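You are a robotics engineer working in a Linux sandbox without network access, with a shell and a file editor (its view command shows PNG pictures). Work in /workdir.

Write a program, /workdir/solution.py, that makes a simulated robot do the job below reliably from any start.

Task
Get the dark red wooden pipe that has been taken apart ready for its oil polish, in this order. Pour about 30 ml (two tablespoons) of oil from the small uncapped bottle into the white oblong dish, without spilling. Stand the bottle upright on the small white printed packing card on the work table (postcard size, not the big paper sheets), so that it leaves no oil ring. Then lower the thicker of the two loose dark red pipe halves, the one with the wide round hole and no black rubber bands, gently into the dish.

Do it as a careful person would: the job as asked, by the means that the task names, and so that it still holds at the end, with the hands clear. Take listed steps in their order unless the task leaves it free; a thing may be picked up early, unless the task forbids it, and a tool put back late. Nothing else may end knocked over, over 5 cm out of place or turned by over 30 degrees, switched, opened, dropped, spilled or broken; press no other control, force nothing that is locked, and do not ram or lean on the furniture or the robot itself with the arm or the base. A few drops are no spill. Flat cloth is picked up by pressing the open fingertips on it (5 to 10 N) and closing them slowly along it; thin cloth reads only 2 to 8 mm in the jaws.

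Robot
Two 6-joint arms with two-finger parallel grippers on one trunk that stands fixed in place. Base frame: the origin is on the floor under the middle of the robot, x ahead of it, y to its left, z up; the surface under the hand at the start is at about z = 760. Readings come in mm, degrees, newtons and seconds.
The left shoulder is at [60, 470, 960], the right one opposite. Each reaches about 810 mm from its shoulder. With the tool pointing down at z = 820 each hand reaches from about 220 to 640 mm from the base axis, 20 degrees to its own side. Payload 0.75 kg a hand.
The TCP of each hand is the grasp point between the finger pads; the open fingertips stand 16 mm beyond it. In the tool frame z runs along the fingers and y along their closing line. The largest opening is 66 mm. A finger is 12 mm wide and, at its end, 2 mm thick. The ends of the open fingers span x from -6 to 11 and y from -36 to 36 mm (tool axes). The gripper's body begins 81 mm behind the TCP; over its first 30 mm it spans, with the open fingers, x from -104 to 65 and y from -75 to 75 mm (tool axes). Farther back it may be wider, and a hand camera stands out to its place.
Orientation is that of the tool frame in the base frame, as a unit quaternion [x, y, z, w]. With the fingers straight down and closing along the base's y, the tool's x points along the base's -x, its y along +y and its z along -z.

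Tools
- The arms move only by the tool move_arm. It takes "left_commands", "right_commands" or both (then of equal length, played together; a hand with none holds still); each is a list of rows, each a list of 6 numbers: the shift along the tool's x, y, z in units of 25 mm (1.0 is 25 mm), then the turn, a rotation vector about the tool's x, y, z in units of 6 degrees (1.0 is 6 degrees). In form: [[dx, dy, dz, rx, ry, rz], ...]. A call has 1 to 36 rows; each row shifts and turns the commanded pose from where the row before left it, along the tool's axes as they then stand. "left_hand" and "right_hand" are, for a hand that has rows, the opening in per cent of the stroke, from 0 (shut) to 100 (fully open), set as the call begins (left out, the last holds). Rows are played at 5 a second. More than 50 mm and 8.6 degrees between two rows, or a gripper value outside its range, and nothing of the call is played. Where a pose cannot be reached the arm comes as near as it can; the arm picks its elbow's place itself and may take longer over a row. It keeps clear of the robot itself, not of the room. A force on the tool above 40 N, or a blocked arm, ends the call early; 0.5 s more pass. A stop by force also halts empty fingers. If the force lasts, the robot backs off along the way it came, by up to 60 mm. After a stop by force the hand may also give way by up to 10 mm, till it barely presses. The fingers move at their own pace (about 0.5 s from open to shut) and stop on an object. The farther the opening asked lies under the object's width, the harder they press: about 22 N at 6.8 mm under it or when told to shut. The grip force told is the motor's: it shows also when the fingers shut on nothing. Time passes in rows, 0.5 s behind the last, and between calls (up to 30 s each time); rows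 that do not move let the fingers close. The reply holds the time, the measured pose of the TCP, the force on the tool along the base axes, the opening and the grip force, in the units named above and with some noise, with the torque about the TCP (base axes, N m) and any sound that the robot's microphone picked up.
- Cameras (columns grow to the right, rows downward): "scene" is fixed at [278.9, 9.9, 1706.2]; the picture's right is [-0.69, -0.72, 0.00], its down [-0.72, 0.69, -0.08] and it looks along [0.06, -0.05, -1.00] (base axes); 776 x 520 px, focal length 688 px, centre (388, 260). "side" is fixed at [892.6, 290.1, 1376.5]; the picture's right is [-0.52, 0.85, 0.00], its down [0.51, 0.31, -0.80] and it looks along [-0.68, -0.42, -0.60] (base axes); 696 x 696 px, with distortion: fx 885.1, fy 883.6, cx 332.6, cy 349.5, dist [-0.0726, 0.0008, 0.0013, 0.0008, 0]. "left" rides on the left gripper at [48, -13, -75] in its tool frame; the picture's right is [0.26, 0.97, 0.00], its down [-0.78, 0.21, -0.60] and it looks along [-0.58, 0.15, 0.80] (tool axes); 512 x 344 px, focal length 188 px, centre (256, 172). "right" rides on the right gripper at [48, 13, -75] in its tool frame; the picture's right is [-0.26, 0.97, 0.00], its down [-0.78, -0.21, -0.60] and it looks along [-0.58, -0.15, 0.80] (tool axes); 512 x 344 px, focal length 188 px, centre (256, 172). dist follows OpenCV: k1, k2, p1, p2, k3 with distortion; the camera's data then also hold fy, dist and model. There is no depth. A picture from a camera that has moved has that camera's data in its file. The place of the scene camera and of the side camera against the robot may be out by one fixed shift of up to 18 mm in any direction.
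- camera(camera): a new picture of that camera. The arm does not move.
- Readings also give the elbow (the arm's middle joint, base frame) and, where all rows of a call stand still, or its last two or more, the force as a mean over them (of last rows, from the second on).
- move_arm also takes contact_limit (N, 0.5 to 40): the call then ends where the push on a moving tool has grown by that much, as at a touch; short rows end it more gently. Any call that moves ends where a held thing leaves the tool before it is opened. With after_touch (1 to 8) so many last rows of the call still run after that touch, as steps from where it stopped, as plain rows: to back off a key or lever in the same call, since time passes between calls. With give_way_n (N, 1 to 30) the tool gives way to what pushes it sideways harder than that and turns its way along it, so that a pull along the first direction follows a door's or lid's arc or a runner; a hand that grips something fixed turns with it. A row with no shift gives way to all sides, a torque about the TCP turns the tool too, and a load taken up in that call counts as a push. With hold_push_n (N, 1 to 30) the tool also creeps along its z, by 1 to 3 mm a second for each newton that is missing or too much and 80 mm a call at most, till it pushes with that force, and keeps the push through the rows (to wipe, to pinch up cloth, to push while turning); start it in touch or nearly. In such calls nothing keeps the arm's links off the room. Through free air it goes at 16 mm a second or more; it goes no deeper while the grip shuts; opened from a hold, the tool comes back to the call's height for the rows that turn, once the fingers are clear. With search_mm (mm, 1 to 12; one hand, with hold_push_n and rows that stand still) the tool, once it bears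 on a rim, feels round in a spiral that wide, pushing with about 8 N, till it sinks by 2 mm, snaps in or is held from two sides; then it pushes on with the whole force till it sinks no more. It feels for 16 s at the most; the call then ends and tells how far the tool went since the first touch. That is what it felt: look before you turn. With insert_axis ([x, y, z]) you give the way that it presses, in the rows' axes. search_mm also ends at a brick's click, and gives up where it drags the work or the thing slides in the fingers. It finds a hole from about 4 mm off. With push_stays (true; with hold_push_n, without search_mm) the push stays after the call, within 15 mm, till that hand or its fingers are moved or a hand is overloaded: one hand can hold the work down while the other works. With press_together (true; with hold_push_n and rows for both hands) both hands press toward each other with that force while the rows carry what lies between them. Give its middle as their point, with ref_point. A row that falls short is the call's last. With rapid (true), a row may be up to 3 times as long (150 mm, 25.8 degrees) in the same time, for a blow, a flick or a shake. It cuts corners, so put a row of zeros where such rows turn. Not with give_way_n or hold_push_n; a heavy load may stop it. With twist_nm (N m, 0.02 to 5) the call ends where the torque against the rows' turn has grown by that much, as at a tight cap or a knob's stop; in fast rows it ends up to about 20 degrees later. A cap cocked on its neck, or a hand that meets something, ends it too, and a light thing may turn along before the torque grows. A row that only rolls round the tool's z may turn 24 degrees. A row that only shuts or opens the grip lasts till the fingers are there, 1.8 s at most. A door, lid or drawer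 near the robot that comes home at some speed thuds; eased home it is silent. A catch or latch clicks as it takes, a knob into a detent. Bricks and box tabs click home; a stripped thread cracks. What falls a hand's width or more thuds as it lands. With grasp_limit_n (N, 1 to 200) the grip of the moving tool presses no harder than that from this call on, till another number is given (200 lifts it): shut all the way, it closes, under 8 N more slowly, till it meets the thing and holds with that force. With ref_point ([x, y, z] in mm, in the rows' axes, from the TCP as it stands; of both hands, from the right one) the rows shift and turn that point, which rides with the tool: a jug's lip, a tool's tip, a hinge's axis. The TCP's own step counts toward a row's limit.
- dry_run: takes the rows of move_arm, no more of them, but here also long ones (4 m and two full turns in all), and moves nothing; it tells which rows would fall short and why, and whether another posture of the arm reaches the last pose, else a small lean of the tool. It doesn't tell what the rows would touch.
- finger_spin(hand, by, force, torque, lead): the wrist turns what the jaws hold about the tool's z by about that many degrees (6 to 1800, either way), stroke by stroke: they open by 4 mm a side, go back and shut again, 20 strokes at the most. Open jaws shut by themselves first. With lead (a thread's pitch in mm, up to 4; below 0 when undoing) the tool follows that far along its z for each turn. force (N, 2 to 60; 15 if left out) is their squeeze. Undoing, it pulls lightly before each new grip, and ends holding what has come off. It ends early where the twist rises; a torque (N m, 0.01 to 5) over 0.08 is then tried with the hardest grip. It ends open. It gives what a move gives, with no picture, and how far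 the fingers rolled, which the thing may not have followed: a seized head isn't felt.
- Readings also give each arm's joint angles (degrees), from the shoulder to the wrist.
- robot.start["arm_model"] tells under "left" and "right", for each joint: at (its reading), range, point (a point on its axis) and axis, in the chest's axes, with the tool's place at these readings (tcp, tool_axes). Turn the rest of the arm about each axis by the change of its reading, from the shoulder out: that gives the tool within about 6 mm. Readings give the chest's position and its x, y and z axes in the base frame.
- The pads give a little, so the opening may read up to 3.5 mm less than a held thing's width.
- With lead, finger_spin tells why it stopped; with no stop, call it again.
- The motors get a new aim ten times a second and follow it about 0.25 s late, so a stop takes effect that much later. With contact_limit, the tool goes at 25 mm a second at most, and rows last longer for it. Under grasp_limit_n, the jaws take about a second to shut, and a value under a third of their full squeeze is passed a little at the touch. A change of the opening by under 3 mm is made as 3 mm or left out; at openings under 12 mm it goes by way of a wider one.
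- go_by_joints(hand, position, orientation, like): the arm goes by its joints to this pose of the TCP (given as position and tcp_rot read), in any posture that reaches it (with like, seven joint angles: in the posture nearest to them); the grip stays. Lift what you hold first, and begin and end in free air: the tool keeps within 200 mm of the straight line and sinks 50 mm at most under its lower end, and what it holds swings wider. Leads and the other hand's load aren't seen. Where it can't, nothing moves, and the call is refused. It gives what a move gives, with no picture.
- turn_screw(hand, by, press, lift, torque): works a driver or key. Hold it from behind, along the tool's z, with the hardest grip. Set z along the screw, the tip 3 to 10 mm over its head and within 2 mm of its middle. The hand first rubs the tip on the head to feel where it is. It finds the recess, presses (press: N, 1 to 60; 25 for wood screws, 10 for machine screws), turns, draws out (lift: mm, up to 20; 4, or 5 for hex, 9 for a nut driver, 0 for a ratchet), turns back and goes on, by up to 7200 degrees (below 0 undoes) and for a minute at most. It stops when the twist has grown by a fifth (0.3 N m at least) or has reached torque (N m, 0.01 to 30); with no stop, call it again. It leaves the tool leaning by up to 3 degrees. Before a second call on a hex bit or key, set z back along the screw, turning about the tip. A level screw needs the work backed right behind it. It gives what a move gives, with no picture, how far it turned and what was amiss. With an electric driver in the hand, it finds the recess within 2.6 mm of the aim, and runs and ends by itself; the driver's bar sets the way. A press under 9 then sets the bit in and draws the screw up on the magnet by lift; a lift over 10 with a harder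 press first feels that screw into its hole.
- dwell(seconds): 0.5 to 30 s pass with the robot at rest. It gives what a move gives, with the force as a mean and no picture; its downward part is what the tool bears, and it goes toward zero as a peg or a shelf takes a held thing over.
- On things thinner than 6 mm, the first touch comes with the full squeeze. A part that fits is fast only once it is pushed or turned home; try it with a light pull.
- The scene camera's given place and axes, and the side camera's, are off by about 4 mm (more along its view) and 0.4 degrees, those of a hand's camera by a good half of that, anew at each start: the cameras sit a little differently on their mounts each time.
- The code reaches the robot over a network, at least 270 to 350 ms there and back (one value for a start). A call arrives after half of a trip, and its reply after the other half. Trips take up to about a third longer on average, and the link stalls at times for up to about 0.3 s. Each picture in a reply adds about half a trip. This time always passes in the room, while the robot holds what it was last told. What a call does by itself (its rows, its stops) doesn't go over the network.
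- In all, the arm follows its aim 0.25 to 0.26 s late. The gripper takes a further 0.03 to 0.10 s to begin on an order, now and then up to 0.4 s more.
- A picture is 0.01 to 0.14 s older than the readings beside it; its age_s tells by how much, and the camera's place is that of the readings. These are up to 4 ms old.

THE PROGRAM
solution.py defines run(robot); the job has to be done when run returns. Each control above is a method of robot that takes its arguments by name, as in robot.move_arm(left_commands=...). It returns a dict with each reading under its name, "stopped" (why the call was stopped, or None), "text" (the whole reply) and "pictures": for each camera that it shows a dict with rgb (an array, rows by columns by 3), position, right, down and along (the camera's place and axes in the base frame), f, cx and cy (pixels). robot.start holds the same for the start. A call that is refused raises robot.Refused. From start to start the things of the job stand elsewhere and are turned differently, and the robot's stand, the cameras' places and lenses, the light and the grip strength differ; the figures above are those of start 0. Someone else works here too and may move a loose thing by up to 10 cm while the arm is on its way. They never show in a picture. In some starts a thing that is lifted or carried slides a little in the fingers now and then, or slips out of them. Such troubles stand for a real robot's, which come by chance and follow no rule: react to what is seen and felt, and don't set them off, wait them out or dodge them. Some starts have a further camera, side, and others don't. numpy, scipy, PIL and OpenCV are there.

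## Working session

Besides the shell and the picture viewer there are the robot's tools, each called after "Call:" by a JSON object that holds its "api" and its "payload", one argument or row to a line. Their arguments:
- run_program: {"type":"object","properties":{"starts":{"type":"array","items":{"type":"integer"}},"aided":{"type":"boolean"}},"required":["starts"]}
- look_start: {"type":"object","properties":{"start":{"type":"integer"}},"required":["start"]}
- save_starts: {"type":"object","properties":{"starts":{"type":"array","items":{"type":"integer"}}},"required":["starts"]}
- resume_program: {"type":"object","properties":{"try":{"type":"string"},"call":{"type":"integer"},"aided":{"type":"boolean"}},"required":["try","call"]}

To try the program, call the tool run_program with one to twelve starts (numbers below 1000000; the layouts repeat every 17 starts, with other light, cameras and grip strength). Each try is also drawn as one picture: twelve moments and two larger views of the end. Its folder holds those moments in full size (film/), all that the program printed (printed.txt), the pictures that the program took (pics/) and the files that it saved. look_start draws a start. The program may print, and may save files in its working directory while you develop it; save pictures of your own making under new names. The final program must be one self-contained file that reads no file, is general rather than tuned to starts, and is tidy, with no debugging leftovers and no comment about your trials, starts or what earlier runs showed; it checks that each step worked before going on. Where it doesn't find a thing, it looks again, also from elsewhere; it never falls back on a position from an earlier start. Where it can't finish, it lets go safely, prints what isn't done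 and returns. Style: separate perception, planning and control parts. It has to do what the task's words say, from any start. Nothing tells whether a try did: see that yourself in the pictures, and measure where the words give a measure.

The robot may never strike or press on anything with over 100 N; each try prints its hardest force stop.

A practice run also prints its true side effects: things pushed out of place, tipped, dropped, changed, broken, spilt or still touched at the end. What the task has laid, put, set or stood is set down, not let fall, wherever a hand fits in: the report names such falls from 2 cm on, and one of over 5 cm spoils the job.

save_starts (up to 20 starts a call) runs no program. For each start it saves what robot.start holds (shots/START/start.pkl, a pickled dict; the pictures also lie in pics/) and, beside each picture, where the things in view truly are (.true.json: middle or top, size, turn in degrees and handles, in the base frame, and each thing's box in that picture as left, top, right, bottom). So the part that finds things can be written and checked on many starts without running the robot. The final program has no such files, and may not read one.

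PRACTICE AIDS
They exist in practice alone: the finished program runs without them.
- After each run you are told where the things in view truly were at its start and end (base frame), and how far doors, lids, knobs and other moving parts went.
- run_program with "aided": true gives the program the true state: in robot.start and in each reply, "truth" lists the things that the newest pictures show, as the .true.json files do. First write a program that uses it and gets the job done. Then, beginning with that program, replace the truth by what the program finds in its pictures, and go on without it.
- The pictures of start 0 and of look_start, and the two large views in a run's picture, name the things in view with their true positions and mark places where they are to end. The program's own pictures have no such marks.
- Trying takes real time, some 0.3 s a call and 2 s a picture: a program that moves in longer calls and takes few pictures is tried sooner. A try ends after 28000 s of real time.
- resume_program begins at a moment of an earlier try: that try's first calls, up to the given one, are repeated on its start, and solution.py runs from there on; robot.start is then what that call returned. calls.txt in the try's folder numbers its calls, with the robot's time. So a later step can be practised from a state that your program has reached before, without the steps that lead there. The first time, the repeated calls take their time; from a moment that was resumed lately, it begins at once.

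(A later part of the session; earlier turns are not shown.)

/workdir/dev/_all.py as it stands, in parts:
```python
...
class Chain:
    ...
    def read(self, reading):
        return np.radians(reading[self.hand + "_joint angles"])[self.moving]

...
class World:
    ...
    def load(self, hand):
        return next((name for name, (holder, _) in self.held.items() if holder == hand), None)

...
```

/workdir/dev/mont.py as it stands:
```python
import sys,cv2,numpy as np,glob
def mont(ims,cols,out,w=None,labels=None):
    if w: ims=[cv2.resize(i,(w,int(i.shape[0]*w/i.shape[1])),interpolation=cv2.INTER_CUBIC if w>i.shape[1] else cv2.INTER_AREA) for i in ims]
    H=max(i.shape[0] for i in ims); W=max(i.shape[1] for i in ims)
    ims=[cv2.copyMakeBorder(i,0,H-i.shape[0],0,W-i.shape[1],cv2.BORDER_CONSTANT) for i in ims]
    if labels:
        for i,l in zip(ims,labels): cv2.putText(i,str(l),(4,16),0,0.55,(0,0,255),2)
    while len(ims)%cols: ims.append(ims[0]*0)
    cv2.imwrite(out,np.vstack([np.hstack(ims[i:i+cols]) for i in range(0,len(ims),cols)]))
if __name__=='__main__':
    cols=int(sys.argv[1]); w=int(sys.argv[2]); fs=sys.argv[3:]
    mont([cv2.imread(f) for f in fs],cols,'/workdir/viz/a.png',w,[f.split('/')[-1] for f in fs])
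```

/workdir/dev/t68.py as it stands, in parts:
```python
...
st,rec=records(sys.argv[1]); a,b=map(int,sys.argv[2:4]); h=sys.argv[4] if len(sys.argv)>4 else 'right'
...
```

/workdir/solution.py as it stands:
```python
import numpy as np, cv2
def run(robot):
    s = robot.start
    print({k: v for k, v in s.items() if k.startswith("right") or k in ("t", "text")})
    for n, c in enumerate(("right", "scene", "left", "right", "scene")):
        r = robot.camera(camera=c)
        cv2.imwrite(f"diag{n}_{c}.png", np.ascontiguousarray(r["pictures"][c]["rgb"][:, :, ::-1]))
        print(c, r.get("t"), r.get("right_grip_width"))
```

View /workdir/viz/a.png

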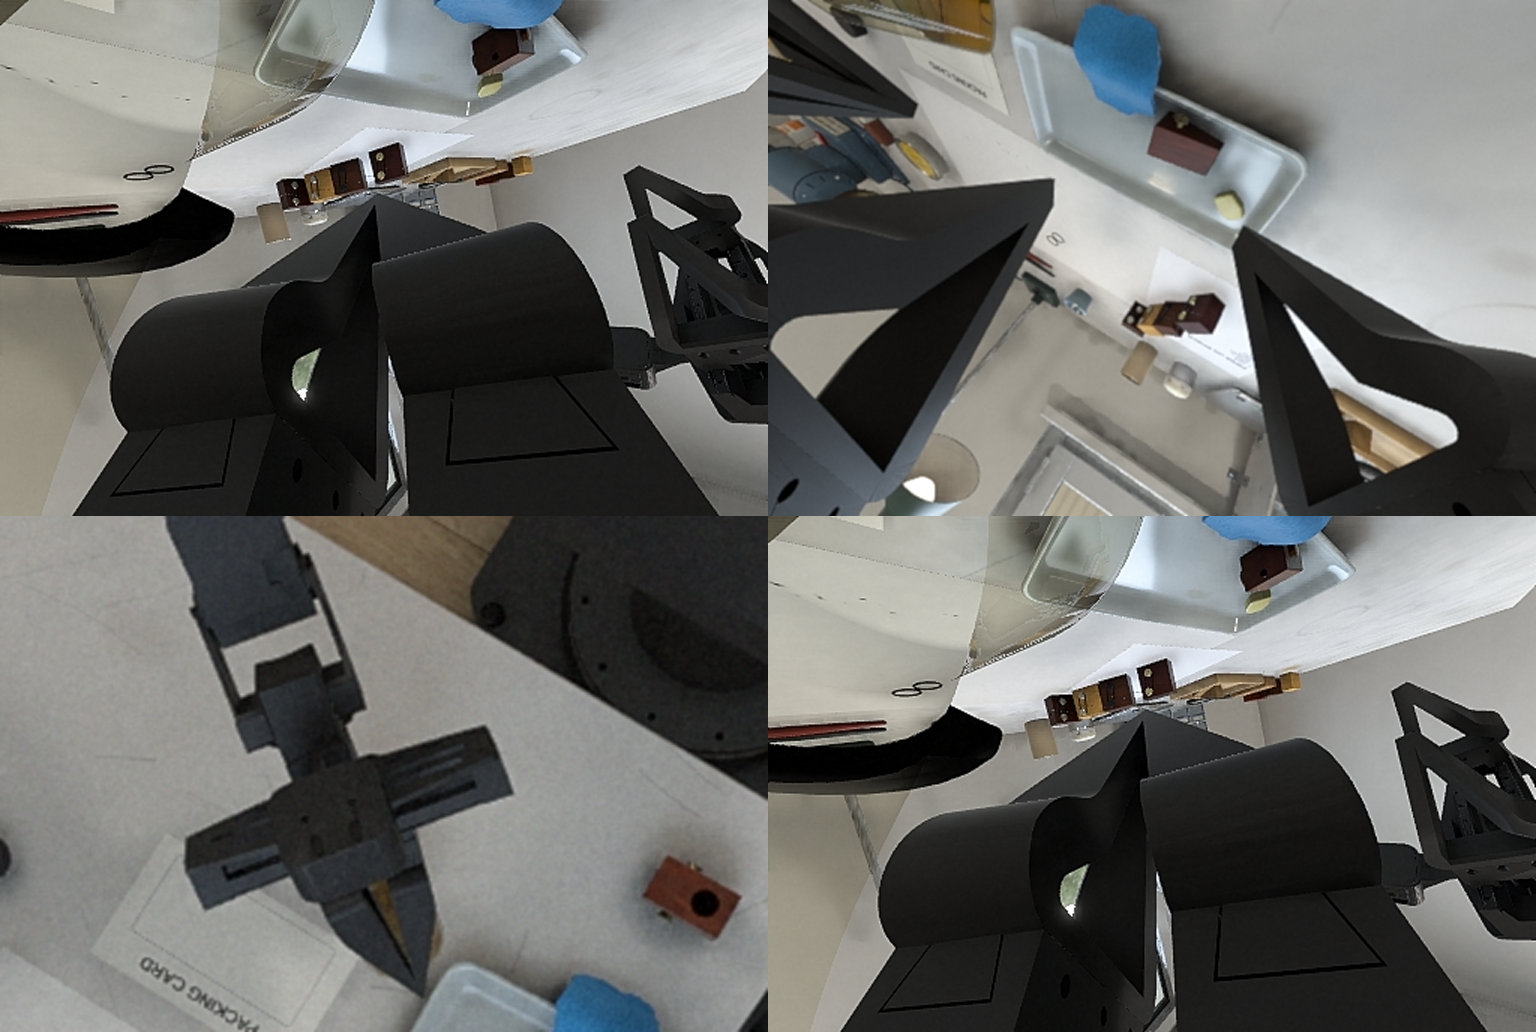

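```bash
cd /workdir && cp solution.py dev/diag_sol.py; grep -l "bottle slipped out\|slid down to its neck\|bottle slid" runs/*/printed.txt | while read f; do d=$(dirname $f); echo "$d: $(tr '\n' '|' < $f | cut -c1-260)"; done; ls dev | tr '\n' ' '
```

```text
runs/009_start1: Trying again, as the bottle slipped out of the fingers.|The dish holds about 28 ml of oil.|Trying again, as the fingers did not close on the bowl.|Trying again, as the fingers did not close on the bowl.|Trying again, as the fingers did not close on the bowl.|T
runs/010_start2: stage 91.0 [8.5 8.6] 84|Trying again, as the dish is no longer where it was.|Trying again, as the dish is no longer where it was.|Trying again, as the dish is no longer where it was.|Stopped, as the dish is nowhere to be seen standing on the table. Not done: p
runs/011_start22: Trying again, as the bottle slid in the fingers.|The dish holds about 29 ml of oil.|The job is done.|
runs/016_start213: Trying again, as the bottle slipped out of the fingers.|Trying again, as the bottle slipped out of the fingers.|The dish holds about 29 ml of oil.|Trying again, as the dish is no longer where it was.|Trying again, as the dish is no longer where it was.|Trying 
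runs/016_start214: Trying again, as the bottle slid in the fingers.|Trying again, as the bottle slipped out of the fingers.|The dish holds about 28 ml of oil.|Trying again, as the card is no longer where it was.|The job is done.|
runs/018_start241: Trying again, as the bottle slid in the fingers.|Trying again, as the bottle slid in the fingers.|Trying again, as the bottle slid in the fingers.|Trying again, as the bottle slid in the fingers.|The dish holds about 29 ml of oil.|Trying again, as the bowl is 
runs/018_start248: Trying again, as the bottle slipped out of the fingers.|Trying again, as the bottle slipped out of the fingers.|The dish holds about 35 ml of oil.|Trying again, as the left arm was stopped: stopped in row 4 (left hand): the force on the tool passed its limit a
runs/024_start241: Trying again, as the bottle slid in the fingers.|The dish holds about 30 ml of oil.|The job is done.|
runs/027_start314: Trying again, as the bottle slid in the fingers.|The dish holds about 30 ml of oil.|The job is done.|
runs/030_start357: Trying again, as the bottle slid in the fingers.|The dish holds about 29 ml of oil.|The job is done.|
runs/030_start365: Trying again, as the bottle slipped out of the fingers.|The dish holds about 30 ml of oil.|The job is done.|
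runs/031_start371: Trying again, as the bottle slipped out of the fingers.|The dish holds about 30 ml of oil.|The job is done.|
runs/032_start378: Trying again, as the bottle slid in the fingers.|MISSED at 22.5|Trying again, as the dish is no longer where it was.|Trying again, as the bottle slid in the fingers.|Trying again, as the bottle slipped out of the fingers.|Stopped, as the bottle is nowhere to b
runs/033_start365: Trying again, as the bottle slid in the fingers.|The dish holds about 30 ml of oil.|The job is done.|
runs/033_start383: Trying again, as the bottle slid in the fingers.|Trying again, as the bottle slid in the fingers.|The dish holds about 30 ml of oil.|The job is done.|
runs/034_start390: Trying again, as the bottle slid in the fingers.|The dish holds about 29 ml of oil.|The job is done.|
runs/034_start394: Trying again, as the bottle slipped out of the fingers.|Stopped, as the bottle is nowhere to be seen standing on the table. Not done: pour the oil; stand the bottle on the card; lower the pipe bowl into the dish.|
runs/035_start389: EASE|Trying again, as the bottle slipped out of the fingers.|The job is done.|
runs/035_start390: EASE|Trying again, as the bottle slipped out of the fingers.|The job is done.|
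runs/035_start391: EASE|Trying again, as the bottle slid in the fingers.|Trying again, as the bottle slid in the fingers.|The job is done.|
runs/035_start392: EASE|Trying again, as the bottle slipped out of the fingers.|The job is done.|
runs/035_start393: EASE|Trying again, as the bottle slid in the fingers.|The job is done.|
runs/035_start394: EASE|Trying again, as the bottle slid in the fingers.|The job is done.|
runs/036_start391: EASE|Trying again, as the bottle slipped out of the fingers.|Trying again, as the bottle slid in the fingers.|The job is done.|
runs/036_start393: EASE|Trying again, as the bottle slid in the fingers.|The job is done.|
runs/036_start394: EASE|Trying again, as the bottle slid in the fingers.|Trying again, as the bottle slipped out of the fingers.|Stopped, as the bottle is nowhere to be seen standing on the table. Not done: pour the oil; stand the bottle on the card; lower the pipe bowl into the
runs/036_start395: EASE|Trying again, as the bottle slipped out of the fingers.|The job is done.|
runs/036_start396: EASE|Trying again, as the bottle slipped out of the fingers.|The job is done.|
runs/036_start397: EASE|Trying again, as the bottle slipped out of the fingers.|The job is done.|
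runs/037_start2: Trying again, as the bottle slid in the fingers.|The dish holds about 32 ml of oil.|The job is done.|
runs/037_start214: Trying again, as the bottle slid in the fingers.|The dish holds about 31 ml of oil.|The job is done.|
runs/037_start248: Trying again, as the bottle slipped out of the fingers.|Stopped, as the bottle is nowhere to be seen standing on the table. Not done: pour the oil; stand the bottle on the card; lower the pipe bowl into the dish.|
runs/037_start378: Trying again, as the bottle slid in the fingers.|The dish holds about 32 ml of oil.|The job is done.|
runs/038_start389: EASE 4|Trying again, as the bottle slipped out of the fingers.|Stopped, as the bottle is nowhere to be seen standing on the table. Not done: pour the oil; stand the bottle on the card; lower the pipe bowl into the dish.|
runs/038_start390: Trying again, as the bottle slipped out of the fingers.|Stopped, as the bottle is nowhere to be seen standing on the table. Not done: pour the oil; stand the bottle on the card; lower the pipe bowl into the dish.|
runs/038_start392: EASE 3|Trying again, as the bottle slipped out of the fingers.|Trying again, as the bottle is not seen where it was.|Trying again, as the bottle is not seen where it was.|Stopped, as the bottle is nowhere to be seen standing on the table. Not done: pour the oi
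runs/038_start393: EASE 4|Trying again, as the bottle slid in the fingers.|Trying again, as the bottle slid in the fingers.|Trying again, as the bottle slid in the fingers.|Stopped, as test over. Not done: pour the oil; stand the bottle on the card; lower the pipe bowl into the 
runs/038_start395: EASE 4|Trying again, as the bottle slipped out of the fingers.|Stopped, as the bottle is nowhere to be seen standing on the table. Not done: pour the oil; stand the bottle on the card; lower the pipe bowl into the dish.|
runs/038_start396: EASE 4|Trying again, as the bottle slipped out of the fingers.|Stopped, as the bottle is nowhere to be seen standing on the table. Not done: pour the oil; stand the bottle on the card; lower the pipe bowl into the dish.|
runs/038_start397: EASE 3|Trying again, as the bottle slid down to its neck.|Stopped, as test over. Not done: pour the oil; stand the bottle on the card; lower the pipe bowl into the dish.|
runs/038_start398: EASE 2|Trying again, as the bottle slid down to its neck.|Stopped, as test over. Not done: pour the oil; stand the bottle on the card; lower the pipe bowl into the dish.|
runs/039_start389: EASE|Trying again, as the bottle slid down to its neck.|The job is done.|
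runs/039_start390: EASE|Trying again, as the bottle slid down to its neck.|The job is done.|
runs/039_start392: EASE|Trying again, as the bottle slid down to its neck.|The job is done.|
runs/039_start394: EASE|Trying again, as the bottle slid down to its neck.|The job is done.|
runs/039_start395: EASE|Trying again, as the bottle slid down to its neck.|The job is done.|
runs/039_start398: EASE|Trying again, as the bottle slid down to its neck.|The job is done.|
runs/041_start418: Trying again, as the bottle slipped out of the fingers.|Stopped, as the bottle is nowhere to be seen standing on the table. Not done: pour the oil; stand the bottle on the card; lower the pipe bowl into the dish.|
runs/041_start420: Trying again, as the bottle slid down to its neck.|The dish holds about 30 ml of oil.|The job is done.|
__pycache__ _all.py calib.py carry.py crop.py diag_sol.py dose.py drop.py e2.py e3.py e30.py e31.py e32.py e4.py e40.py e5.py e6.py e60.py e61.py e62.py e63.py e64.py e65.py e66.py e70.py e71.py e80.py e81.py e82.py e83.py e84.py e85.py e90.py e91.py e92.py e93.py e94.py e95.py e96.py ed.py exp.sh exp_tpl.py flow.py flow2.py flow3.py geo.py h.py held.pkl holds inject.py kin.py left.py level.py level2.py lib.py midpour.py mont.py per.py poses.pkl replay.py replay018.py show.py sink.py t1.py t10.py t11.py t12.py t13.py t14.py t15.py t16.py t17.py t18.py t19.py t2.py t20.py t21.py t22.py t23.py t24.py t3.py t30.py t31.py t32.py t33.py t4.py t40.py t41.py t42.py t5.py t50.py t51.py t6.py t60.py t61.py t62.py t63.py t64.py t65.py t66.py t67.py t68.py t69.py t7.py t70.py t8.py t9.py tail.py 
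```

```bash
cd /workdir/dev && cat t68.py; cat tail.py; cat lib.py | head -40; python3 - <<'EOF'
import pickle,glob,os
for d in sorted(glob.glob('/workdir/runs/0*')):
    if not os.path.exists(d+'/log.pkl') or int(os.path.basename(d)[:3])<16: continue
    try: st,rec=pickle.load(open(d+'/log.pkl','rb'))
    except Exception as e: continue
    ease='EASE' in open(d+'/printed.txt').read()
    for i,(m,k,r) in enumerate(rec):
        if r and r.get('stopped') and 'left the tool' in r['stopped']:
            h='left' if 'left_commands' in k else 'right'
            prev=[x[2] for x in rec[:i] if x[2] and h+'_grip_width' in x[2]][-1]
            print(os.path.basename(d),'EASE' if ease else '',i+1,h,r['t'],r[h+'_position'],'w',prev[h+'_grip_width'],'->',r[h+'_grip_width'],r['stopped'][:30], '| nowhere' if 'nowhere' in open(d+'/printed.txt').read() else '')
EOF
```

```text
from replay import *
st,rec=records(sys.argv[1]); a,b=map(int,sys.argv[2:4]); h=sys.argv[4] if len(sys.argv)>4 else 'right'
for i in range(a,b+1):
    m,k,r=rec[i-1]
    print(i,m,{x:(len(v) if isinstance(v,list) else v) for x,v in k.items()},r.get('t'),r.get(h+'_position'),r.get(h+'_grip_width'),r.get(h+'_grip_force'),r.get('stopped'),[l for l in r['text'].split('\n') if 'sound' in l or 'heard' in l or 'thud' in l], list(r.get('pictures',{})))


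# ---- dev recorder
import pickle as _pk, time as _tm, traceback as _tb, sys as _sys
_run=run
class _Rec:
    def __init__(s,robot): s.r=robot; s.start=robot.start; s.Refused=robot.Refused; s.log=[]
    def __getattr__(s,n):
        def f(**k):
            r=getattr(s.r,n)(**k); s.log.append((n,k,dict(r))); return r
        return f
def instrument(out):
    np.set_printoptions(precision=1,suppress=True,linewidth=200)
    def wrap(cls,name,fmt):
        old=getattr(cls,name)
        def new(s,*a,**k):
            t0=_tm.process_time(); r=old(s,*a,**k); txt=fmt(s,r,*a,**k)
            if txt: print(f'{name}: {txt}'+(f' [{_tm.process_time()-t0:.1f}s]' if _tm.process_time()-t0>1.5 else ''),file=out,flush=True)
            return r
        setattr(cls,name,new)
    def err(w,h,T):
        e=w.tool(h).to(T); return f"{h[0]} t={w.reading['t']} p={w.tool(h).p-[0,0,760]} lack={e[:3]} {np.linalg.norm(e[3:])/DEG:.1f}d q={np.degrees(w.joints(h)).round()} F={w.reading[h+'_contact_force']} w={w.opening(h)}"
    wrap(Arms,'follow',lambda s,r,h,way,*p:f'{len(way)} '+err(s.world,h,s.chains[h].pose(way[-1])))
    wrap(Arms,'nudge',lambda s,r,h,T,*a:err(s.world,h,T)+(f" tilt={np.degrees(np.arccos(s.world.pose('bottle').R[2,2])):.1f}" if s.world.load(h)=='bottle' else ''))
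    wrap(Arms,'grip',lambda s,r,h,o:f"{h} {o} w={s.world.opening(h)} g={s.world.reading[h+'_grip_force']}")
    def obs(s,r,p,names,**k):
        if all(n in s.held for n in names): return ''
        return f"#{getattr(p,'n','')} {p.camera} "+' '.join(n+{True:'+',False:'X',None:'.'}[v]+(str(s.pose(n).p[:2]) if v else '') for n,v in r.items())+(f' off={np.degrees(s.joint_errors(p.camera))}' if p.camera in HANDS else '')+f' z={s.table:.1f}'
    wrap(World,'observe',obs)
    wrap(World,'follow',lambda s,r,p,n:f"#{getattr(p,'n','')} {n} {r} slide={s.x[s.slot[n+' in hand']][:3]} {np.degrees(s.x[s.slot[n+' in hand']][3:])}")
    wrap(World,'discover',lambda s,r,p,n,*a:f'{n} {p.camera} {r}')
    wrap(DishFloor,'oil',lambda s,r,*a:f'{r} tint='+' '.join(f"{np.nan_to_num(np.nanpercentile(np.append(s.tints(p)-s.dry.get(p.camera,0),0),[10,50,90]))*100}".replace(' ','_') for p in a[0]))
    wrap(Arms,'roll',lambda s,r,h,_,a:f"t={s.world.reading['t']} {a/DEG:.2f} -> 0 tilt={np.degrees(np.arccos(s.world.pose('bottle').R[2,2])):.1f}")
    wrap(Stream,'amounts',lambda s,r:f'{r}')
    wrap(Planner,'pour',lambda s,r,*a:r and f'{r[0].spot} side {r[0].side} pitch {r[0].pitch/DEG:.0f} h {r[0].height} view {r[1] and r[1].p}')
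    wrap(Planner,'watch',lambda s,r,*a:f'{r[0]:.2f} side {a[2].side} pitch {a[2].pitch/DEG:.0f} h {a[2].height}')
    wrap(Planner,'bottle_grip',lambda s,r,*a:f'{r.hand} pitch {np.degrees(np.arcsin(-r.tool.R[2,2])):.0f} gap {s.approach_gap("bottle",r):.0f}')
    wrap(Planner,'bowl_grip',lambda s,r,f:f'{r.hand} z {r.tool.R[:,2]*10} gap {s.approach_gap("bowl",r):.0f}')
    old=Job.picture
    def picture(s,c):
        p=old(s,c); p.n=len(s.robot.log); return p
    Job.picture=picture
def run(robot):
    r=_Rec(robot); out=open('dbg.txt','w'); instrument(out)
    try: _run(r)
    except Exception: _tb.print_exc(file=out); print(_tb.format_exc()[-600:])
    finally:
        _pk.dump((dict(robot.start),r.log),open('log.pkl','wb')); out.close()
import sys,pickle,time,json,glob,os
sys.path.insert(0,'/workdir/dev')
exec(compile(''.join(open(f).read() for f in sorted(glob.glob(os.environ.get('SRC','/workdir/src')+'/[a-d]_*.py'))),'/workdir/dev/_all.py','exec'))
open('/workdir/dev/_all.py','w').write(''.join(open(f).read() for f in sorted(glob.glob(os.environ.get('SRC','/workdir/src')+'/[a-d]_*.py'))))
from mont import mont
np.set_printoptions(precision=1,suppress=True,linewidth=170)
NAMES={'dish':'oblong dish','card':'packing card','bowl':'padauk pipe bowl','bottle':'bottle of mineral oil'}
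def shot(s):
    d=pickle.load(open(f'/workdir/shots/{s}/start.pkl','rb')); T={}
    for c in d['pictures']:
        for t in json.load(open(f'/workdir/shots/{s}/pics/000_{c}.true.json'))['things']: T.setdefault(t['name'],t)
    return d,{n:T.get(k) for n,k in NAMES.items()}
016_start213  48 right 95.5 [391.9, -191.2, 889.3] w 42.2 -> 17.5 stopped in row 6 (right hand): 
016_start214  61 right 115.9 [455.2, 8.3, 887.5] w 43.6 -> 0.0 stopped in row 11 (right hand) 
018_start248  52 right 99.9 [380.5, -55.4, 864.6] w 43.5 -> 17.7 stopped in row 6 (right hand): 
030_start365  33 right 80.9 [309.0, -96.7, 867.1] w 42.3 -> 17.1 stopped in row 8 (right hand): 
032_start378  175 right 296.7 [426.6, -178.7, 864.9] w 43.8 -> 0.0 stopped in row 8 (right hand): | nowhere
034_start394  32 right 64.7 [380.4, -130.3, 866.0] w 43.8 -> 32.0 stopped in row 8 (right hand): | nowhere
036_start394 EASE 59 right 117.5 [462.7, -132.8, 863.7] w 43.8 -> 0.0 stopped in row 7 (right hand): | nowhere
038_start390  32 right 68.6 [337.1, -98.5, 854.4] w 43.7 -> 0.0 stopped in row 8 (right hand): | nowhere
```

```bash
cd /workdir && cat > solution.py <<'EOF'
import numpy as np, cv2, pickle
def run(robot):
    s = robot.start
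    log = [dict(s)]
    print(s["text"].split("\n")[-1], s["right_position"], s["right_grip_width"], s["right_contact_force"])
    for n, c in enumerate(("right", "scene", "left", "side", "right")):
        try: r = robot.camera(camera=c)
        except robot.Refused: continue
        log.append(dict(r))
        cv2.imwrite(f"diag{n}_{c}.png", np.ascontiguousarray(r["pictures"][c]["rgb"][:, :, ::-1]))
        t = r.get("truth") or []
        if isinstance(t, dict): t = t.get("things", t)
        print(c, [x for x in t if "bottle" in str(x)[:60]] if isinstance(t, list) else str(t)[:300])
    pickle.dump(log, open("diag.pkl", "wb"))
EOF
cp solution.py dev/diag_sol.py; cd dev; python3 t68.py 037_start248 28 60 | cut -c1-220
```

```text
28 camera {'camera': 'right'} None None None None None [] ['right']
29 move_arm {'right_commands': 2} 60.2 [380.2, -61.9, 793.8] 66.0 0.0 None [] []
30 move_arm {'right_commands': 5, 'right_hand': 0.0} 62.3 [381.7, -62.1, 793.8] 42.8 24.3 None [] []
31 camera {'camera': 'right'} None None None None None [] ['right']
32 move_arm {'right_commands': 8} 66.1 [381.6, -61.6, 842.6] 42.8 24.7 None [] []
33 camera {'camera': 'right'} None None None None None [] ['right']
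34 move_arm {'left_commands': 13} 77.4 [380.5, -62.3, 843.7] 42.8 24.5 None [] []
35 camera {'camera': 'left'} None None None None None [] ['left']
36 camera {'camera': 'scene'} None None None None None [] ['scene']
37 camera {'camera': 'left'} None None None None None [] ['left']
38 move_arm {'right_commands': 15} 83.8 [459.6, 53.7, 849.1] 20.7 21.8 None [] []
39 move_arm {'left_commands': 13} 87.4 [459.7, 54.3, 849.5] 20.7 22.1 None [] []
40 move_arm {'right_commands': 5, 'right_hand': 71.21212121212122} 90.3 [459.7, 54.1, 849.0] 46.7 0.1 None [] []
41 move_arm {'right_commands': 12} 93.7 [407.3, -13.7, 914.4] 46.7 0.0 None [] []
42 move_arm {'right_commands': 17} 98.1 [340.7, -401.4, 1053.5] 46.7 0.0 None [] []
43 camera {'camera': 'scene'} None None None None None [] ['scene']
44 camera {'camera': 'scene'} None None None None None [] ['scene']
45 move_arm {'left_commands': 10} 103.0 [341.1, -401.2, 1055.3] 46.7 0.2 None [] []
46 camera {'camera': 'left'} None None None None None [] ['left']
47 move_arm {'left_commands': 8} 106.2 [341.1, -401.3, 1056.1] 46.7 0.0 None [] []
48 camera {'camera': 'left'} None None None None None [] ['left']
49 move_arm {'left_commands': 6} 109.2 [341.3, -401.4, 1056.7] 46.7 0.0 None [] []
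50 camera {'camera': 'left'} None None None None None [] ['left']
51 move_arm {'left_commands': 6} 112.0 [341.3, -401.4, 1057.2] 46.7 0.1 None [] []
52 camera {'camera': 'left'} None None None None None [] ['left']
53 move_arm {'left_commands': 12} 116.1 [341.0, -401.4, 1057.4] 46.7 0.0 None [] []
54 camera {'camera': 'left'} None None None None None [] ['left']
55 move_arm {'left_commands': 13} 120.3 [340.9, -401.4, 1057.8] 46.7 0.0 None [] []
56 move_arm {'right_commands': 10} 123.3 [352.3, -127.0, 1036.2] 46.7 0.0 None [] []
57 camera {'camera': 'right'} None None None None None [] ['right']
58 move_arm {'right_commands': 8} 126.7 [299.7, -190.7, 993.7] 46.7 0.0 None [] []
59 camera {'camera': 'right'} None None None None None [] ['right']
60 move_arm {'right_commands': 6} 129.5 [292.7, -276.2, 1037.4] 46.7 0.1 None [] []
```

Call:
{"api": "resume_program", "payload": {
  "try": "041_start418",
  "call": 39,
  "aided": true
}}

```text
start 418: the program ran to its end; ended at 85 s after 5 calls; force stops 0; side effects: oil bottle is still touched; picture: runs/044_start418/film.png
truly, at the start (base frame, mm): bottle of mineral oil middle [379.0, -66.0, 821.0], turned -38.0 degrees; oblong dish middle [449.0, 112.0, 768.0], turned 92.0 degrees; packing card middle [465.0, -110.0, 761.0], turned -90.0 degrees; padauk pipe bowl middle [310.0, 90.0, 777.0], turned -90.0 degrees; padauk pipe stem middle [426.0, 145.0, 775.0], turned -94.0 degrees; pat of beeswax middle [458.0, 194.0, 768.0], turned 55.0 degrees; blue polishing cloth middle [398.0, 87.0, 772.0], its own corners [[428.0, 68.0, 767.0], [417.0, 115.0, 770.0], [372.0, 105.0, 764.0], [378.0, 58.0, 767.0]], 93% lying open; lid middle [490.0, -250.0, 767.0], turned -90.0 degrees; bloodwood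 pipe stem middle [629.0, 237.0, 794.0], turned -27.0 degrees; bloodwood pipe bowl middle [629.0, 237.0, 778.0], turned -27.0 degrees; walnut pipe stem middle [691.0, 213.0, 795.0], turned -35.0 degrees; walnut pipe bowl middle [691.0, 213.0, 779.0], turned -35.0 degrees
truly, at the end (base frame, mm): bottle of mineral oil middle [390.0, -56.0, 820.0], turned -35.0 degrees; oblong dish middle [449.0, 112.0, 768.0], turned 92.0 degrees; packing card middle [465.0, -110.0, 761.0], turned -90.0 degrees; padauk pipe bowl middle [310.0, 90.0, 777.0], turned -90.0 degrees; padauk pipe stem middle [426.0, 145.0, 775.0], turned -94.0 degrees; blue polishing cloth middle [398.0, 87.0, 772.0], its own corners [[428.0, 68.0, 767.0], [417.0, 115.0, 770.0], [372.0, 105.0, 764.0], [378.0, 58.0, 767.0]], 93% lying open; pat of beeswax middle [458.0, 194.0, 768.0], turned 55.0 degrees; lid middle [490.0, -250.0, 767.0], turned -90.0 degrees; paper towel middle [665.0, 35.0, 760.0], its own corners [[525.0, 285.0, 761.0], [525.0, -215.0, 762.0], [805.0, -215.0, 763.0], [805.0, 285.0, 760.0]], 100% lying open; rubber ring middle [630.0, 220.0, 785.0]; bloodwood pipe stem middle [629.0, 237.0, 794.0], turned -27.0 degrees; bloodwood pipe bowl middle [629.0, 237.0, 778.0], turned -27.0 degrees; rubber ring middle [709.0, -14.0, 762.0]; rubber ring middle [732.0, -29.0, 762.0]; rubber ring middle [690.0, 197.0, 785.0]; walnut pipe stem middle [691.0, 213.0, 795.0], turned -35.0 degrees
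stopped in row 3 (right hand): the held thing left the tool; the commanded pose is now the measured one [418.3, -9.3, 865.6] 0.0 [3.2, 3.3, 1.4]
right [{'name': 'bottle of mineral oil', 'centre': [390.0, -56.0, 820.0], 'size': [46.0, 46.0, 123.0], 'yaw': -35.0, 'tilt': 35, 'foot_top_z': [756.0, 885.0]}]
scene [{'name': 'bottle of mineral oil', 'centre': [390.0, -56.0, 820.0], 'size': [46.0, 46.0, 123.0], 'yaw': -35.0, 'tilt': 35, 'foot_top_z': [756.0, 885.0]}]
left [{'name': 'bottle of mineral oil', 'centre': [390.0, -56.0, 820.0], 'size': [46.0, 46.0, 123.0], 'yaw': -35.0, 'tilt': 35, 'foot_top_z': [756.0, 885.0]}]
side [{'name': 'bottle of mineral oil', 'centre': [390.0, -56.0, 820.0], 'size': [46.0, 46.0, 123.0], 'yaw': -35.0, 'tilt': 35, 'foot_top_z': [756.0, 885.0]}]
right [{'name': 'bottle of mineral oil', 'centre': [390.0, -56.0, 820.0], 'size': [46.0, 46.0, 123.0], 'yaw': -35.0, 'tilt': 35, 'foot_top_z': [756.0, 885.0]}]
```

Call:
{"api": "resume_program", "payload": {
  "try": "038_start390",
  "call": 32,
  "aided": true
}}

```text
start 390: the program ran to its end; ended at 71 s after 5 calls; force stops 0; side effects: oil bottle tipped; spilled 27 ml or g; something was spilt; picture: runs/045_start390/film.png
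truly, at the start (base frame, mm): bottle of mineral oil middle [338.0, -104.0, 821.0], turned 23.0 degrees; oblong dish middle [435.0, 110.0, 768.0], turned -90.0 degrees; packing card middle [457.0, -107.0, 761.0], turned -57.0 degrees; padauk pipe bowl middle [302.0, 181.0, 777.0], turned -102.0 degrees; blue polishing cloth middle [487.0, 132.0, 772.0], its own corners [[458.0, 153.0, 767.0], [467.0, 105.0, 770.0], [513.0, 113.0, 764.0], [508.0, 161.0, 767.0]], 94% lying open; padauk pipe stem middle [457.0, 75.0, 775.0], turned 84.0 degrees; pat of beeswax middle [422.0, 28.0, 768.0], turned -127.0 degrees; bloodwood pipe stem middle [629.0, 237.0, 794.0], turned -27.0 degrees; bloodwood pipe bowl middle [629.0, 237.0, 778.0], turned -27.0 degrees; walnut pipe stem middle [691.0, 213.0, 795.0], turned -35.0 degrees; lid middle [490.0, -250.0, 767.0], turned -90.0 degrees; walnut pipe bowl middle [691.0, 213.0, 779.0], turned -35.0 degrees; paper towel middle [665.0, 35.0, 760.0], its own corners [[525.0, 285.0, 761.0], [525.0, -215.0, 762.0], [805.0, -215.0, 763.0], [805.0, 285.0, 760.0]], 100% lying open; order list middle [706.0, 268.0, 761.0], its own corners [[560.0, 367.0, 760.0], [574.0, 152.0, 761.0], [852.0, 169.0, 760.0], [838.0, 385.0, 760.0]], 100% lying open; maple pipe stem middle [736.0, 194.0, 794.0], turned -28.0 degrees; rubber ring middle [736.0, 177.0, 785.0]
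truly, at the end (base frame, mm): bottle of mineral oil middle [327.0, -168.0, 783.0], turned -17.0 degrees; oblong dish middle [435.0, 110.0, 768.0], turned -90.0 degrees; packing card middle [457.0, -107.0, 761.0], turned -57.0 degrees; padauk pipe bowl middle [302.0, 181.0, 777.0], turned -102.0 degrees; pat of beeswax middle [422.0, 28.0, 768.0], turned -127.0 degrees; lid middle [490.0, -250.0, 767.0], turned -90.0 degrees; padauk pipe stem middle [457.0, 75.0, 775.0], turned 84.0 degrees; blue polishing cloth middle [487.0, 132.0, 772.0], its own corners [[458.0, 153.0, 767.0], [467.0, 105.0, 770.0], [513.0, 113.0, 764.0], [508.0, 161.0, 767.0]], 94% lying open; paper towel middle [665.0, 35.0, 760.0], its own corners [[525.0, 285.0, 761.0], [525.0, -215.0, 762.0], [805.0, -215.0, 763.0], [805.0, 285.0, 760.0]], 100% lying open; rubber ring middle [709.0, -14.0, 762.0]; lid middle [685.0, -275.0, 780.0], turned -78.0 degrees; tin of paste wax middle [685.0, -275.0, 770.0], turned -78.0 degrees; rubber ring middle [732.0, -29.0, 762.0]; bloodwood pipe stem middle [629.0, 237.0, 794.0], turned -27.0 degrees; bloodwood pipe bowl middle [629.0, 237.0, 778.0], turned -27.0 degrees; bar of buffing compound middle [670.0, -390.0, 771.0], turned -76.0 degrees
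stopped in row 8 (right hand): the held thing left the tool; the commanded pose is now the measured one [337.2, -98.7, 854.2] 0.0 [-0.2, -1.6, -2.1]
right [{'name': 'bottle of mineral oil', 'centre': [327.0, -168.0, 783.0], 'size': [46.0, 46.0, 123.0], 'yaw': -17.0, 'tilt': 90, 'foot_top_z': [752.0, 814.0]}]
scene [{'name': 'bottle of mineral oil', 'centre': [327.0, -168.0, 783.0], 'size': [46.0, 46.0, 123.0], 'yaw': -17.0, 'tilt': 90, 'foot_top_z': [752.0, 814.0]}]
left [{'name': 'bottle of mineral oil', 'centre': [327.0, -168.0, 783.0], 'size': [46.0, 46.0, 123.0], 'yaw': -17.0, 'tilt': 90, 'foot_top_z': [752.0, 814.0]}]
side [{'name': 'bottle of mineral oil', 'centre': [327.0, -168.0, 783.0], 'size': [46.0, 46.0, 123.0], 'yaw': -17.0, 'tilt': 90, 'foot_top_z': [752.0, 814.0]}]
right [{'name': 'bottle of mineral oil', 'centre': [327.0, -168.0, 783.0], 'size': [46.0, 46.0, 123.0], 'yaw': -17.0, 'tilt': 90, 'foot_top_z': [752.0, 814.0]}]
```

Call:
{"api": "resume_program", "payload": {
  "try": "036_start394",
  "call": 59,
  "aided": true
}}

```text
start 394: the program ran to its end; ended at 120 s after 5 calls; force stops 0; side effects: oil bottle tipped; spilled 25 ml or g; something was spilt; picture: runs/046_start394/film.png
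truly, at the start (base frame, mm): bottle of mineral oil middle [395.0, -150.0, 821.0], turned -90.0 degrees; oblong dish middle [485.0, 60.0, 768.0], turned -90.0 degrees; packing card middle [515.0, -160.0, 761.0], turned -90.0 degrees; padauk pipe bowl middle [360.0, 40.0, 777.0], turned -90.0 degrees; padauk pipe stem middle [507.0, 25.0, 775.0], turned 84.0 degrees; pat of beeswax middle [472.0, -22.0, 768.0], turned -127.0 degrees; blue polishing cloth middle [537.0, 82.0, 772.0], its own corners [[508.0, 103.0, 767.0], [517.0, 55.0, 770.0], [563.0, 63.0, 764.0], [558.0, 111.0, 767.0]], 94% lying open; lid middle [540.0, -300.0, 767.0], turned -90.0 degrees; bloodwood pipe stem middle [679.0, 187.0, 794.0], turned -27.0 degrees; rubber ring middle [680.0, 170.0, 785.0]; bloodwood pipe bowl middle [679.0, 187.0, 778.0], turned -27.0 degrees; lid middle [735.0, -325.0, 780.0], turned -78.0 degrees; paper towel middle [715.0, -15.0, 760.0], its own corners [[575.0, 235.0, 761.0], [575.0, -265.0, 762.0], [855.0, -265.0, 763.0], [855.0, 235.0, 760.0]], 100% lying open; tin of paste wax middle [735.0, -325.0, 770.0], turned -78.0 degrees; walnut pipe stem middle [741.0, 163.0, 795.0], turned -35.0 degrees; rubber ring middle [740.0, 147.0, 785.0]
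truly, at the end (base frame, mm): bottle of mineral oil middle [415.0, -203.0, 783.0], turned -35.0 degrees; oblong dish middle [485.0, 60.0, 768.0], turned -90.0 degrees; packing card middle [515.0, -160.0, 761.0], turned -90.0 degrees; padauk pipe bowl middle [360.0, 40.0, 777.0], turned -90.0 degrees; pat of beeswax middle [472.0, -22.0, 768.0], turned -127.0 degrees; lid middle [540.0, -300.0, 767.0], turned -90.0 degrees; padauk pipe stem middle [507.0, 25.0, 775.0], turned 84.0 degrees; blue polishing cloth middle [537.0, 82.0, 772.0], its own corners [[508.0, 103.0, 767.0], [517.0, 55.0, 770.0], [563.0, 63.0, 764.0], [558.0, 111.0, 767.0]], 94% lying open; paper towel middle [715.0, -15.0, 760.0], its own corners [[575.0, 235.0, 761.0], [575.0, -265.0, 762.0], [855.0, -265.0, 763.0], [855.0, 235.0, 760.0]], 100% lying open; rubber ring middle [759.0, -64.0, 762.0]; lid middle [735.0, -325.0, 780.0], turned -78.0 degrees; tin of paste wax middle [735.0, -325.0, 770.0], turned -78.0 degrees; rubber ring middle [782.0, -79.0, 762.0]; rubber ring middle [680.0, 170.0, 785.0]; bar of buffing compound middle [720.0, -440.0, 771.0], turned -76.0 degrees; bloodwood pipe stem middle [679.0, 187.0, 794.0], turned -27.0 degrees
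stopped in row 7 (right hand): the held thing left the tool; the commanded pose is now the measured one [462.6, -132.7, 863.6] 0.0 [2.8, 2.9, 1.6]
right [{'name': 'bottle of mineral oil', 'centre': [415.0, -203.0, 783.0], 'size': [46.0, 46.0, 123.0], 'yaw': -35.0, 'tilt': 90, 'foot_top_z': [755.0, 811.0]}]
scene [{'name': 'bottle of mineral oil', 'centre': [415.0, -203.0, 783.0], 'size': [46.0, 46.0, 123.0], 'yaw': -35.0, 'tilt': 90, 'foot_top_z': [755.0, 811.0]}]
left [{'name': 'bottle of mineral oil', 'centre': [415.0, -203.0, 783.0], 'size': [46.0, 46.0, 123.0], 'yaw': -35.0, 'tilt': 90, 'foot_top_z': [755.0, 811.0]}]
side [{'name': 'bottle of mineral oil', 'centre': [415.0, -203.0, 783.0], 'size': [46.0, 46.0, 123.0], 'yaw': -35.0, 'tilt': 90, 'foot_top_z': [755.0, 811.0]}]
right [{'name': 'bottle of mineral oil', 'centre': [415.0, -203.0, 783.0], 'size': [46.0, 46.0, 123.0], 'yaw': -35.0, 'tilt': 90, 'foot_top_z': [755.0, 811.0]}]
```

Call:
{"api": "resume_program", "payload": {
  "try": "034_start394",
  "call": 32,
  "aided": true
}}

```text
start 394: the program ran to its end; ended at 67 s after 5 calls; force stops 0; side effects: oil bottle tipped; spilled 25 ml or g; oil bottle was dropped, not set down; something was spilt; picture: runs/047_start394/film.png
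truly, at the start (base frame, mm): bottle of mineral oil middle [395.0, -150.0, 821.0], turned -90.0 degrees; oblong dish middle [485.0, 60.0, 768.0], turned -90.0 degrees; packing card middle [515.0, -160.0, 761.0], turned -90.0 degrees; padauk pipe bowl middle [360.0, 40.0, 777.0], turned -90.0 degrees; padauk pipe stem middle [507.0, 25.0, 775.0], turned 84.0 degrees; pat of beeswax middle [472.0, -22.0, 768.0], turned -127.0 degrees; blue polishing cloth middle [537.0, 82.0, 772.0], its own corners [[508.0, 103.0, 767.0], [517.0, 55.0, 770.0], [563.0, 63.0, 764.0], [558.0, 111.0, 767.0]], 94% lying open; lid middle [540.0, -300.0, 767.0], turned -90.0 degrees; bloodwood pipe stem middle [679.0, 187.0, 794.0], turned -27.0 degrees; rubber ring middle [680.0, 170.0, 785.0]; bloodwood pipe bowl middle [679.0, 187.0, 778.0], turned -27.0 degrees; lid middle [735.0, -325.0, 780.0], turned -78.0 degrees; paper towel middle [715.0, -15.0, 760.0], its own corners [[575.0, 235.0, 761.0], [575.0, -265.0, 762.0], [855.0, -265.0, 763.0], [855.0, 235.0, 760.0]], 100% lying open; tin of paste wax middle [735.0, -325.0, 770.0], turned -78.0 degrees; walnut pipe stem middle [741.0, 163.0, 795.0], turned -35.0 degrees; rubber ring middle [740.0, 147.0, 785.0]
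truly, at the end (base frame, mm): bottle of mineral oil middle [361.0, -198.0, 783.0], turned -39.0 degrees; oblong dish middle [485.0, 60.0, 768.0], turned -90.0 degrees; packing card middle [515.0, -160.0, 761.0], turned -90.0 degrees; padauk pipe bowl middle [360.0, 40.0, 777.0], turned -90.0 degrees; pat of beeswax middle [472.0, -22.0, 768.0], turned -127.0 degrees; padauk pipe stem middle [507.0, 25.0, 775.0], turned 84.0 degrees; lid middle [540.0, -300.0, 767.0], turned -90.0 degrees; blue polishing cloth middle [537.0, 82.0, 772.0], its own corners [[508.0, 103.0, 767.0], [517.0, 55.0, 770.0], [563.0, 63.0, 764.0], [558.0, 111.0, 767.0]], 94% lying open; paper towel middle [715.0, -15.0, 760.0], its own corners [[575.0, 235.0, 761.0], [575.0, -265.0, 762.0], [855.0, -265.0, 763.0], [855.0, 235.0, 760.0]], 100% lying open; rubber ring middle [759.0, -64.0, 762.0]; lid middle [735.0, -325.0, 780.0], turned -78.0 degrees; tin of paste wax middle [735.0, -325.0, 770.0], turned -78.0 degrees; rubber ring middle [782.0, -79.0, 762.0]; rubber ring middle [680.0, 170.0, 785.0]; bloodwood pipe stem middle [679.0, 187.0, 794.0], turned -27.0 degrees; bloodwood pipe bowl middle [679.0, 187.0, 778.0], turned -27.0 degrees
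stopped in row 8 (right hand): the held thing left the tool; the commanded pose is now the measured one [380.3, -130.5, 865.9] 32.0 [-0.6, -1.9, 0.0]
right [{'name': 'bottle of mineral oil', 'centre': [361.0, -198.0, 783.0], 'size': [46.0, 46.0, 123.0], 'yaw': -39.0, 'tilt': 90, 'foot_top_z': [752.0, 814.0]}]
scene [{'name': 'bottle of mineral oil', 'centre': [361.0, -198.0, 783.0], 'size': [46.0, 46.0, 123.0], 'yaw': -39.0, 'tilt': 90, 'foot_top_z': [752.0, 814.0]}]
left [{'name': 'bottle of mineral oil', 'centre': [361.0, -198.0, 783.0], 'size': [46.0, 46.0, 123.0], 'yaw': -39.0, 'tilt': 90, 'foot_top_z': [752.0, 814.0]}]
side [{'name': 'bottle of mineral oil', 'centre': [361.0, -198.0, 783.0], 'size': [46.0, 46.0, 123.0], 'yaw': -39.0, 'tilt': 90, 'foot_top_z': [752.0, 814.0]}]
right [{'name': 'bottle of mineral oil', 'centre': [361.0, -198.0, 783.0], 'size': [46.0, 46.0, 123.0], 'yaw': -39.0, 'tilt': 90, 'foot_top_z': [752.0, 814.0]}]
```

Call:
{"api": "resume_program", "payload": {
  "try": "032_start378",
  "call": 175,
  "aided": true
}}

```text
start 378: the program ran to its end; ended at 299 s after 5 calls; force stops 0; side effects: oil bottle tipped; spilled 9 ml or g; oil bottle was dropped, not set down; something was spilt; picture: runs/048_start378/film.png
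truly, at the start (base frame, mm): bottle of mineral oil middle [295.0, -150.0, 821.0], turned -90.0 degrees; oblong dish middle [385.0, 60.0, 768.0], turned -90.0 degrees; packing card middle [415.0, -160.0, 761.0], turned -90.0 degrees; padauk pipe bowl middle [260.0, 40.0, 777.0], turned -90.0 degrees; blue polishing cloth middle [437.0, 82.0, 772.0], its own corners [[408.0, 103.0, 767.0], [417.0, 55.0, 770.0], [463.0, 63.0, 764.0], [458.0, 111.0, 767.0]], 94% lying open; padauk pipe stem middle [407.0, 25.0, 775.0], turned 84.0 degrees; bloodwood pipe stem middle [579.0, 187.0, 794.0], turned -27.0 degrees; rubber ring middle [580.0, 170.0, 785.0]; bloodwood pipe bowl middle [579.0, 187.0, 778.0], turned -27.0 degrees; pat of beeswax middle [372.0, -22.0, 768.0], turned -127.0 degrees; walnut pipe stem middle [641.0, 163.0, 795.0], turned -35.0 degrees; rubber ring middle [640.0, 147.0, 785.0]; walnut pipe bowl middle [641.0, 163.0, 779.0], turned -35.0 degrees; lid middle [440.0, -300.0, 767.0], turned -90.0 degrees; order list middle [656.0, 218.0, 761.0], its own corners [[510.0, 317.0, 760.0], [524.0, 102.0, 761.0], [802.0, 119.0, 760.0], [788.0, 335.0, 760.0]], 100% lying open; maple pipe stem middle [686.0, 144.0, 794.0], turned -28.0 degrees
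truly, at the end (base frame, mm): bottle of mineral oil middle [370.0, -225.0, 783.0], turned 139.0 degrees; oblong dish middle [385.0, 60.0, 768.0], turned -90.0 degrees; packing card middle [415.0, -160.0, 761.0], turned -90.0 degrees; padauk pipe bowl middle [260.0, 40.0, 777.0], turned -90.0 degrees; lid middle [440.0, -300.0, 767.0], turned -90.0 degrees; pat of beeswax middle [372.0, -22.0, 768.0], turned -127.0 degrees; padauk pipe stem middle [407.0, 25.0, 775.0], turned 84.0 degrees; blue polishing cloth middle [437.0, 82.0, 771.0], its own corners [[408.0, 103.0, 766.0], [418.0, 55.0, 766.0], [461.0, 63.0, 764.0], [457.0, 111.0, 767.0]], 91% lying open; paper towel middle [615.0, -15.0, 760.0], its own corners [[475.0, 235.0, 761.0], [475.0, -265.0, 762.0], [755.0, -265.0, 763.0], [755.0, 235.0, 760.0]], 100% lying open; rubber ring middle [659.0, -64.0, 762.0]; lid middle [635.0, -325.0, 780.0], turned -78.0 degrees; tin of paste wax middle [635.0, -325.0, 770.0], turned -78.0 degrees; rubber ring middle [682.0, -79.0, 762.0]; bar of buffing compound middle [620.0, -440.0, 771.0], turned -76.0 degrees; rubber ring middle [580.0, 170.0, 785.0]; rubber ring middle [640.0, 147.0, 785.0]
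stopped in row 8 (right hand): the held thing left the tool; the commanded pose is now the measured one [426.7, -178.5, 864.8] 0.0 [1.6, 2.0, 1.3]
right [{'name': 'bottle of mineral oil', 'centre': [370.0, -225.0, 783.0], 'size': [46.0, 46.0, 123.0], 'yaw': 139.0, 'tilt': 91, 'foot_top_z': [754.0, 812.0]}]
scene [{'name': 'bottle of mineral oil', 'centre': [370.0, -225.0, 783.0], 'size': [46.0, 46.0, 123.0], 'yaw': 139.0, 'tilt': 91, 'foot_top_z': [754.0, 812.0]}]
left [{'name': 'bottle of mineral oil', 'centre': [370.0, -225.0, 783.0], 'size': [46.0, 46.0, 123.0], 'yaw': 139.0, 'tilt': 91, 'foot_top_z': [754.0, 812.0]}]
side [{'name': 'bottle of mineral oil', 'centre': [370.0, -225.0, 783.0], 'size': [46.0, 46.0, 123.0], 'yaw': 139.0, 'tilt': 91, 'foot_top_z': [754.0, 812.0]}]
right [{'name': 'bottle of mineral oil', 'centre': [370.0, -225.0, 783.0], 'size': [46.0, 46.0, 123.0], 'yaw': 139.0, 'tilt': 91, 'foot_top_z': [754.0, 812.0]}]
```

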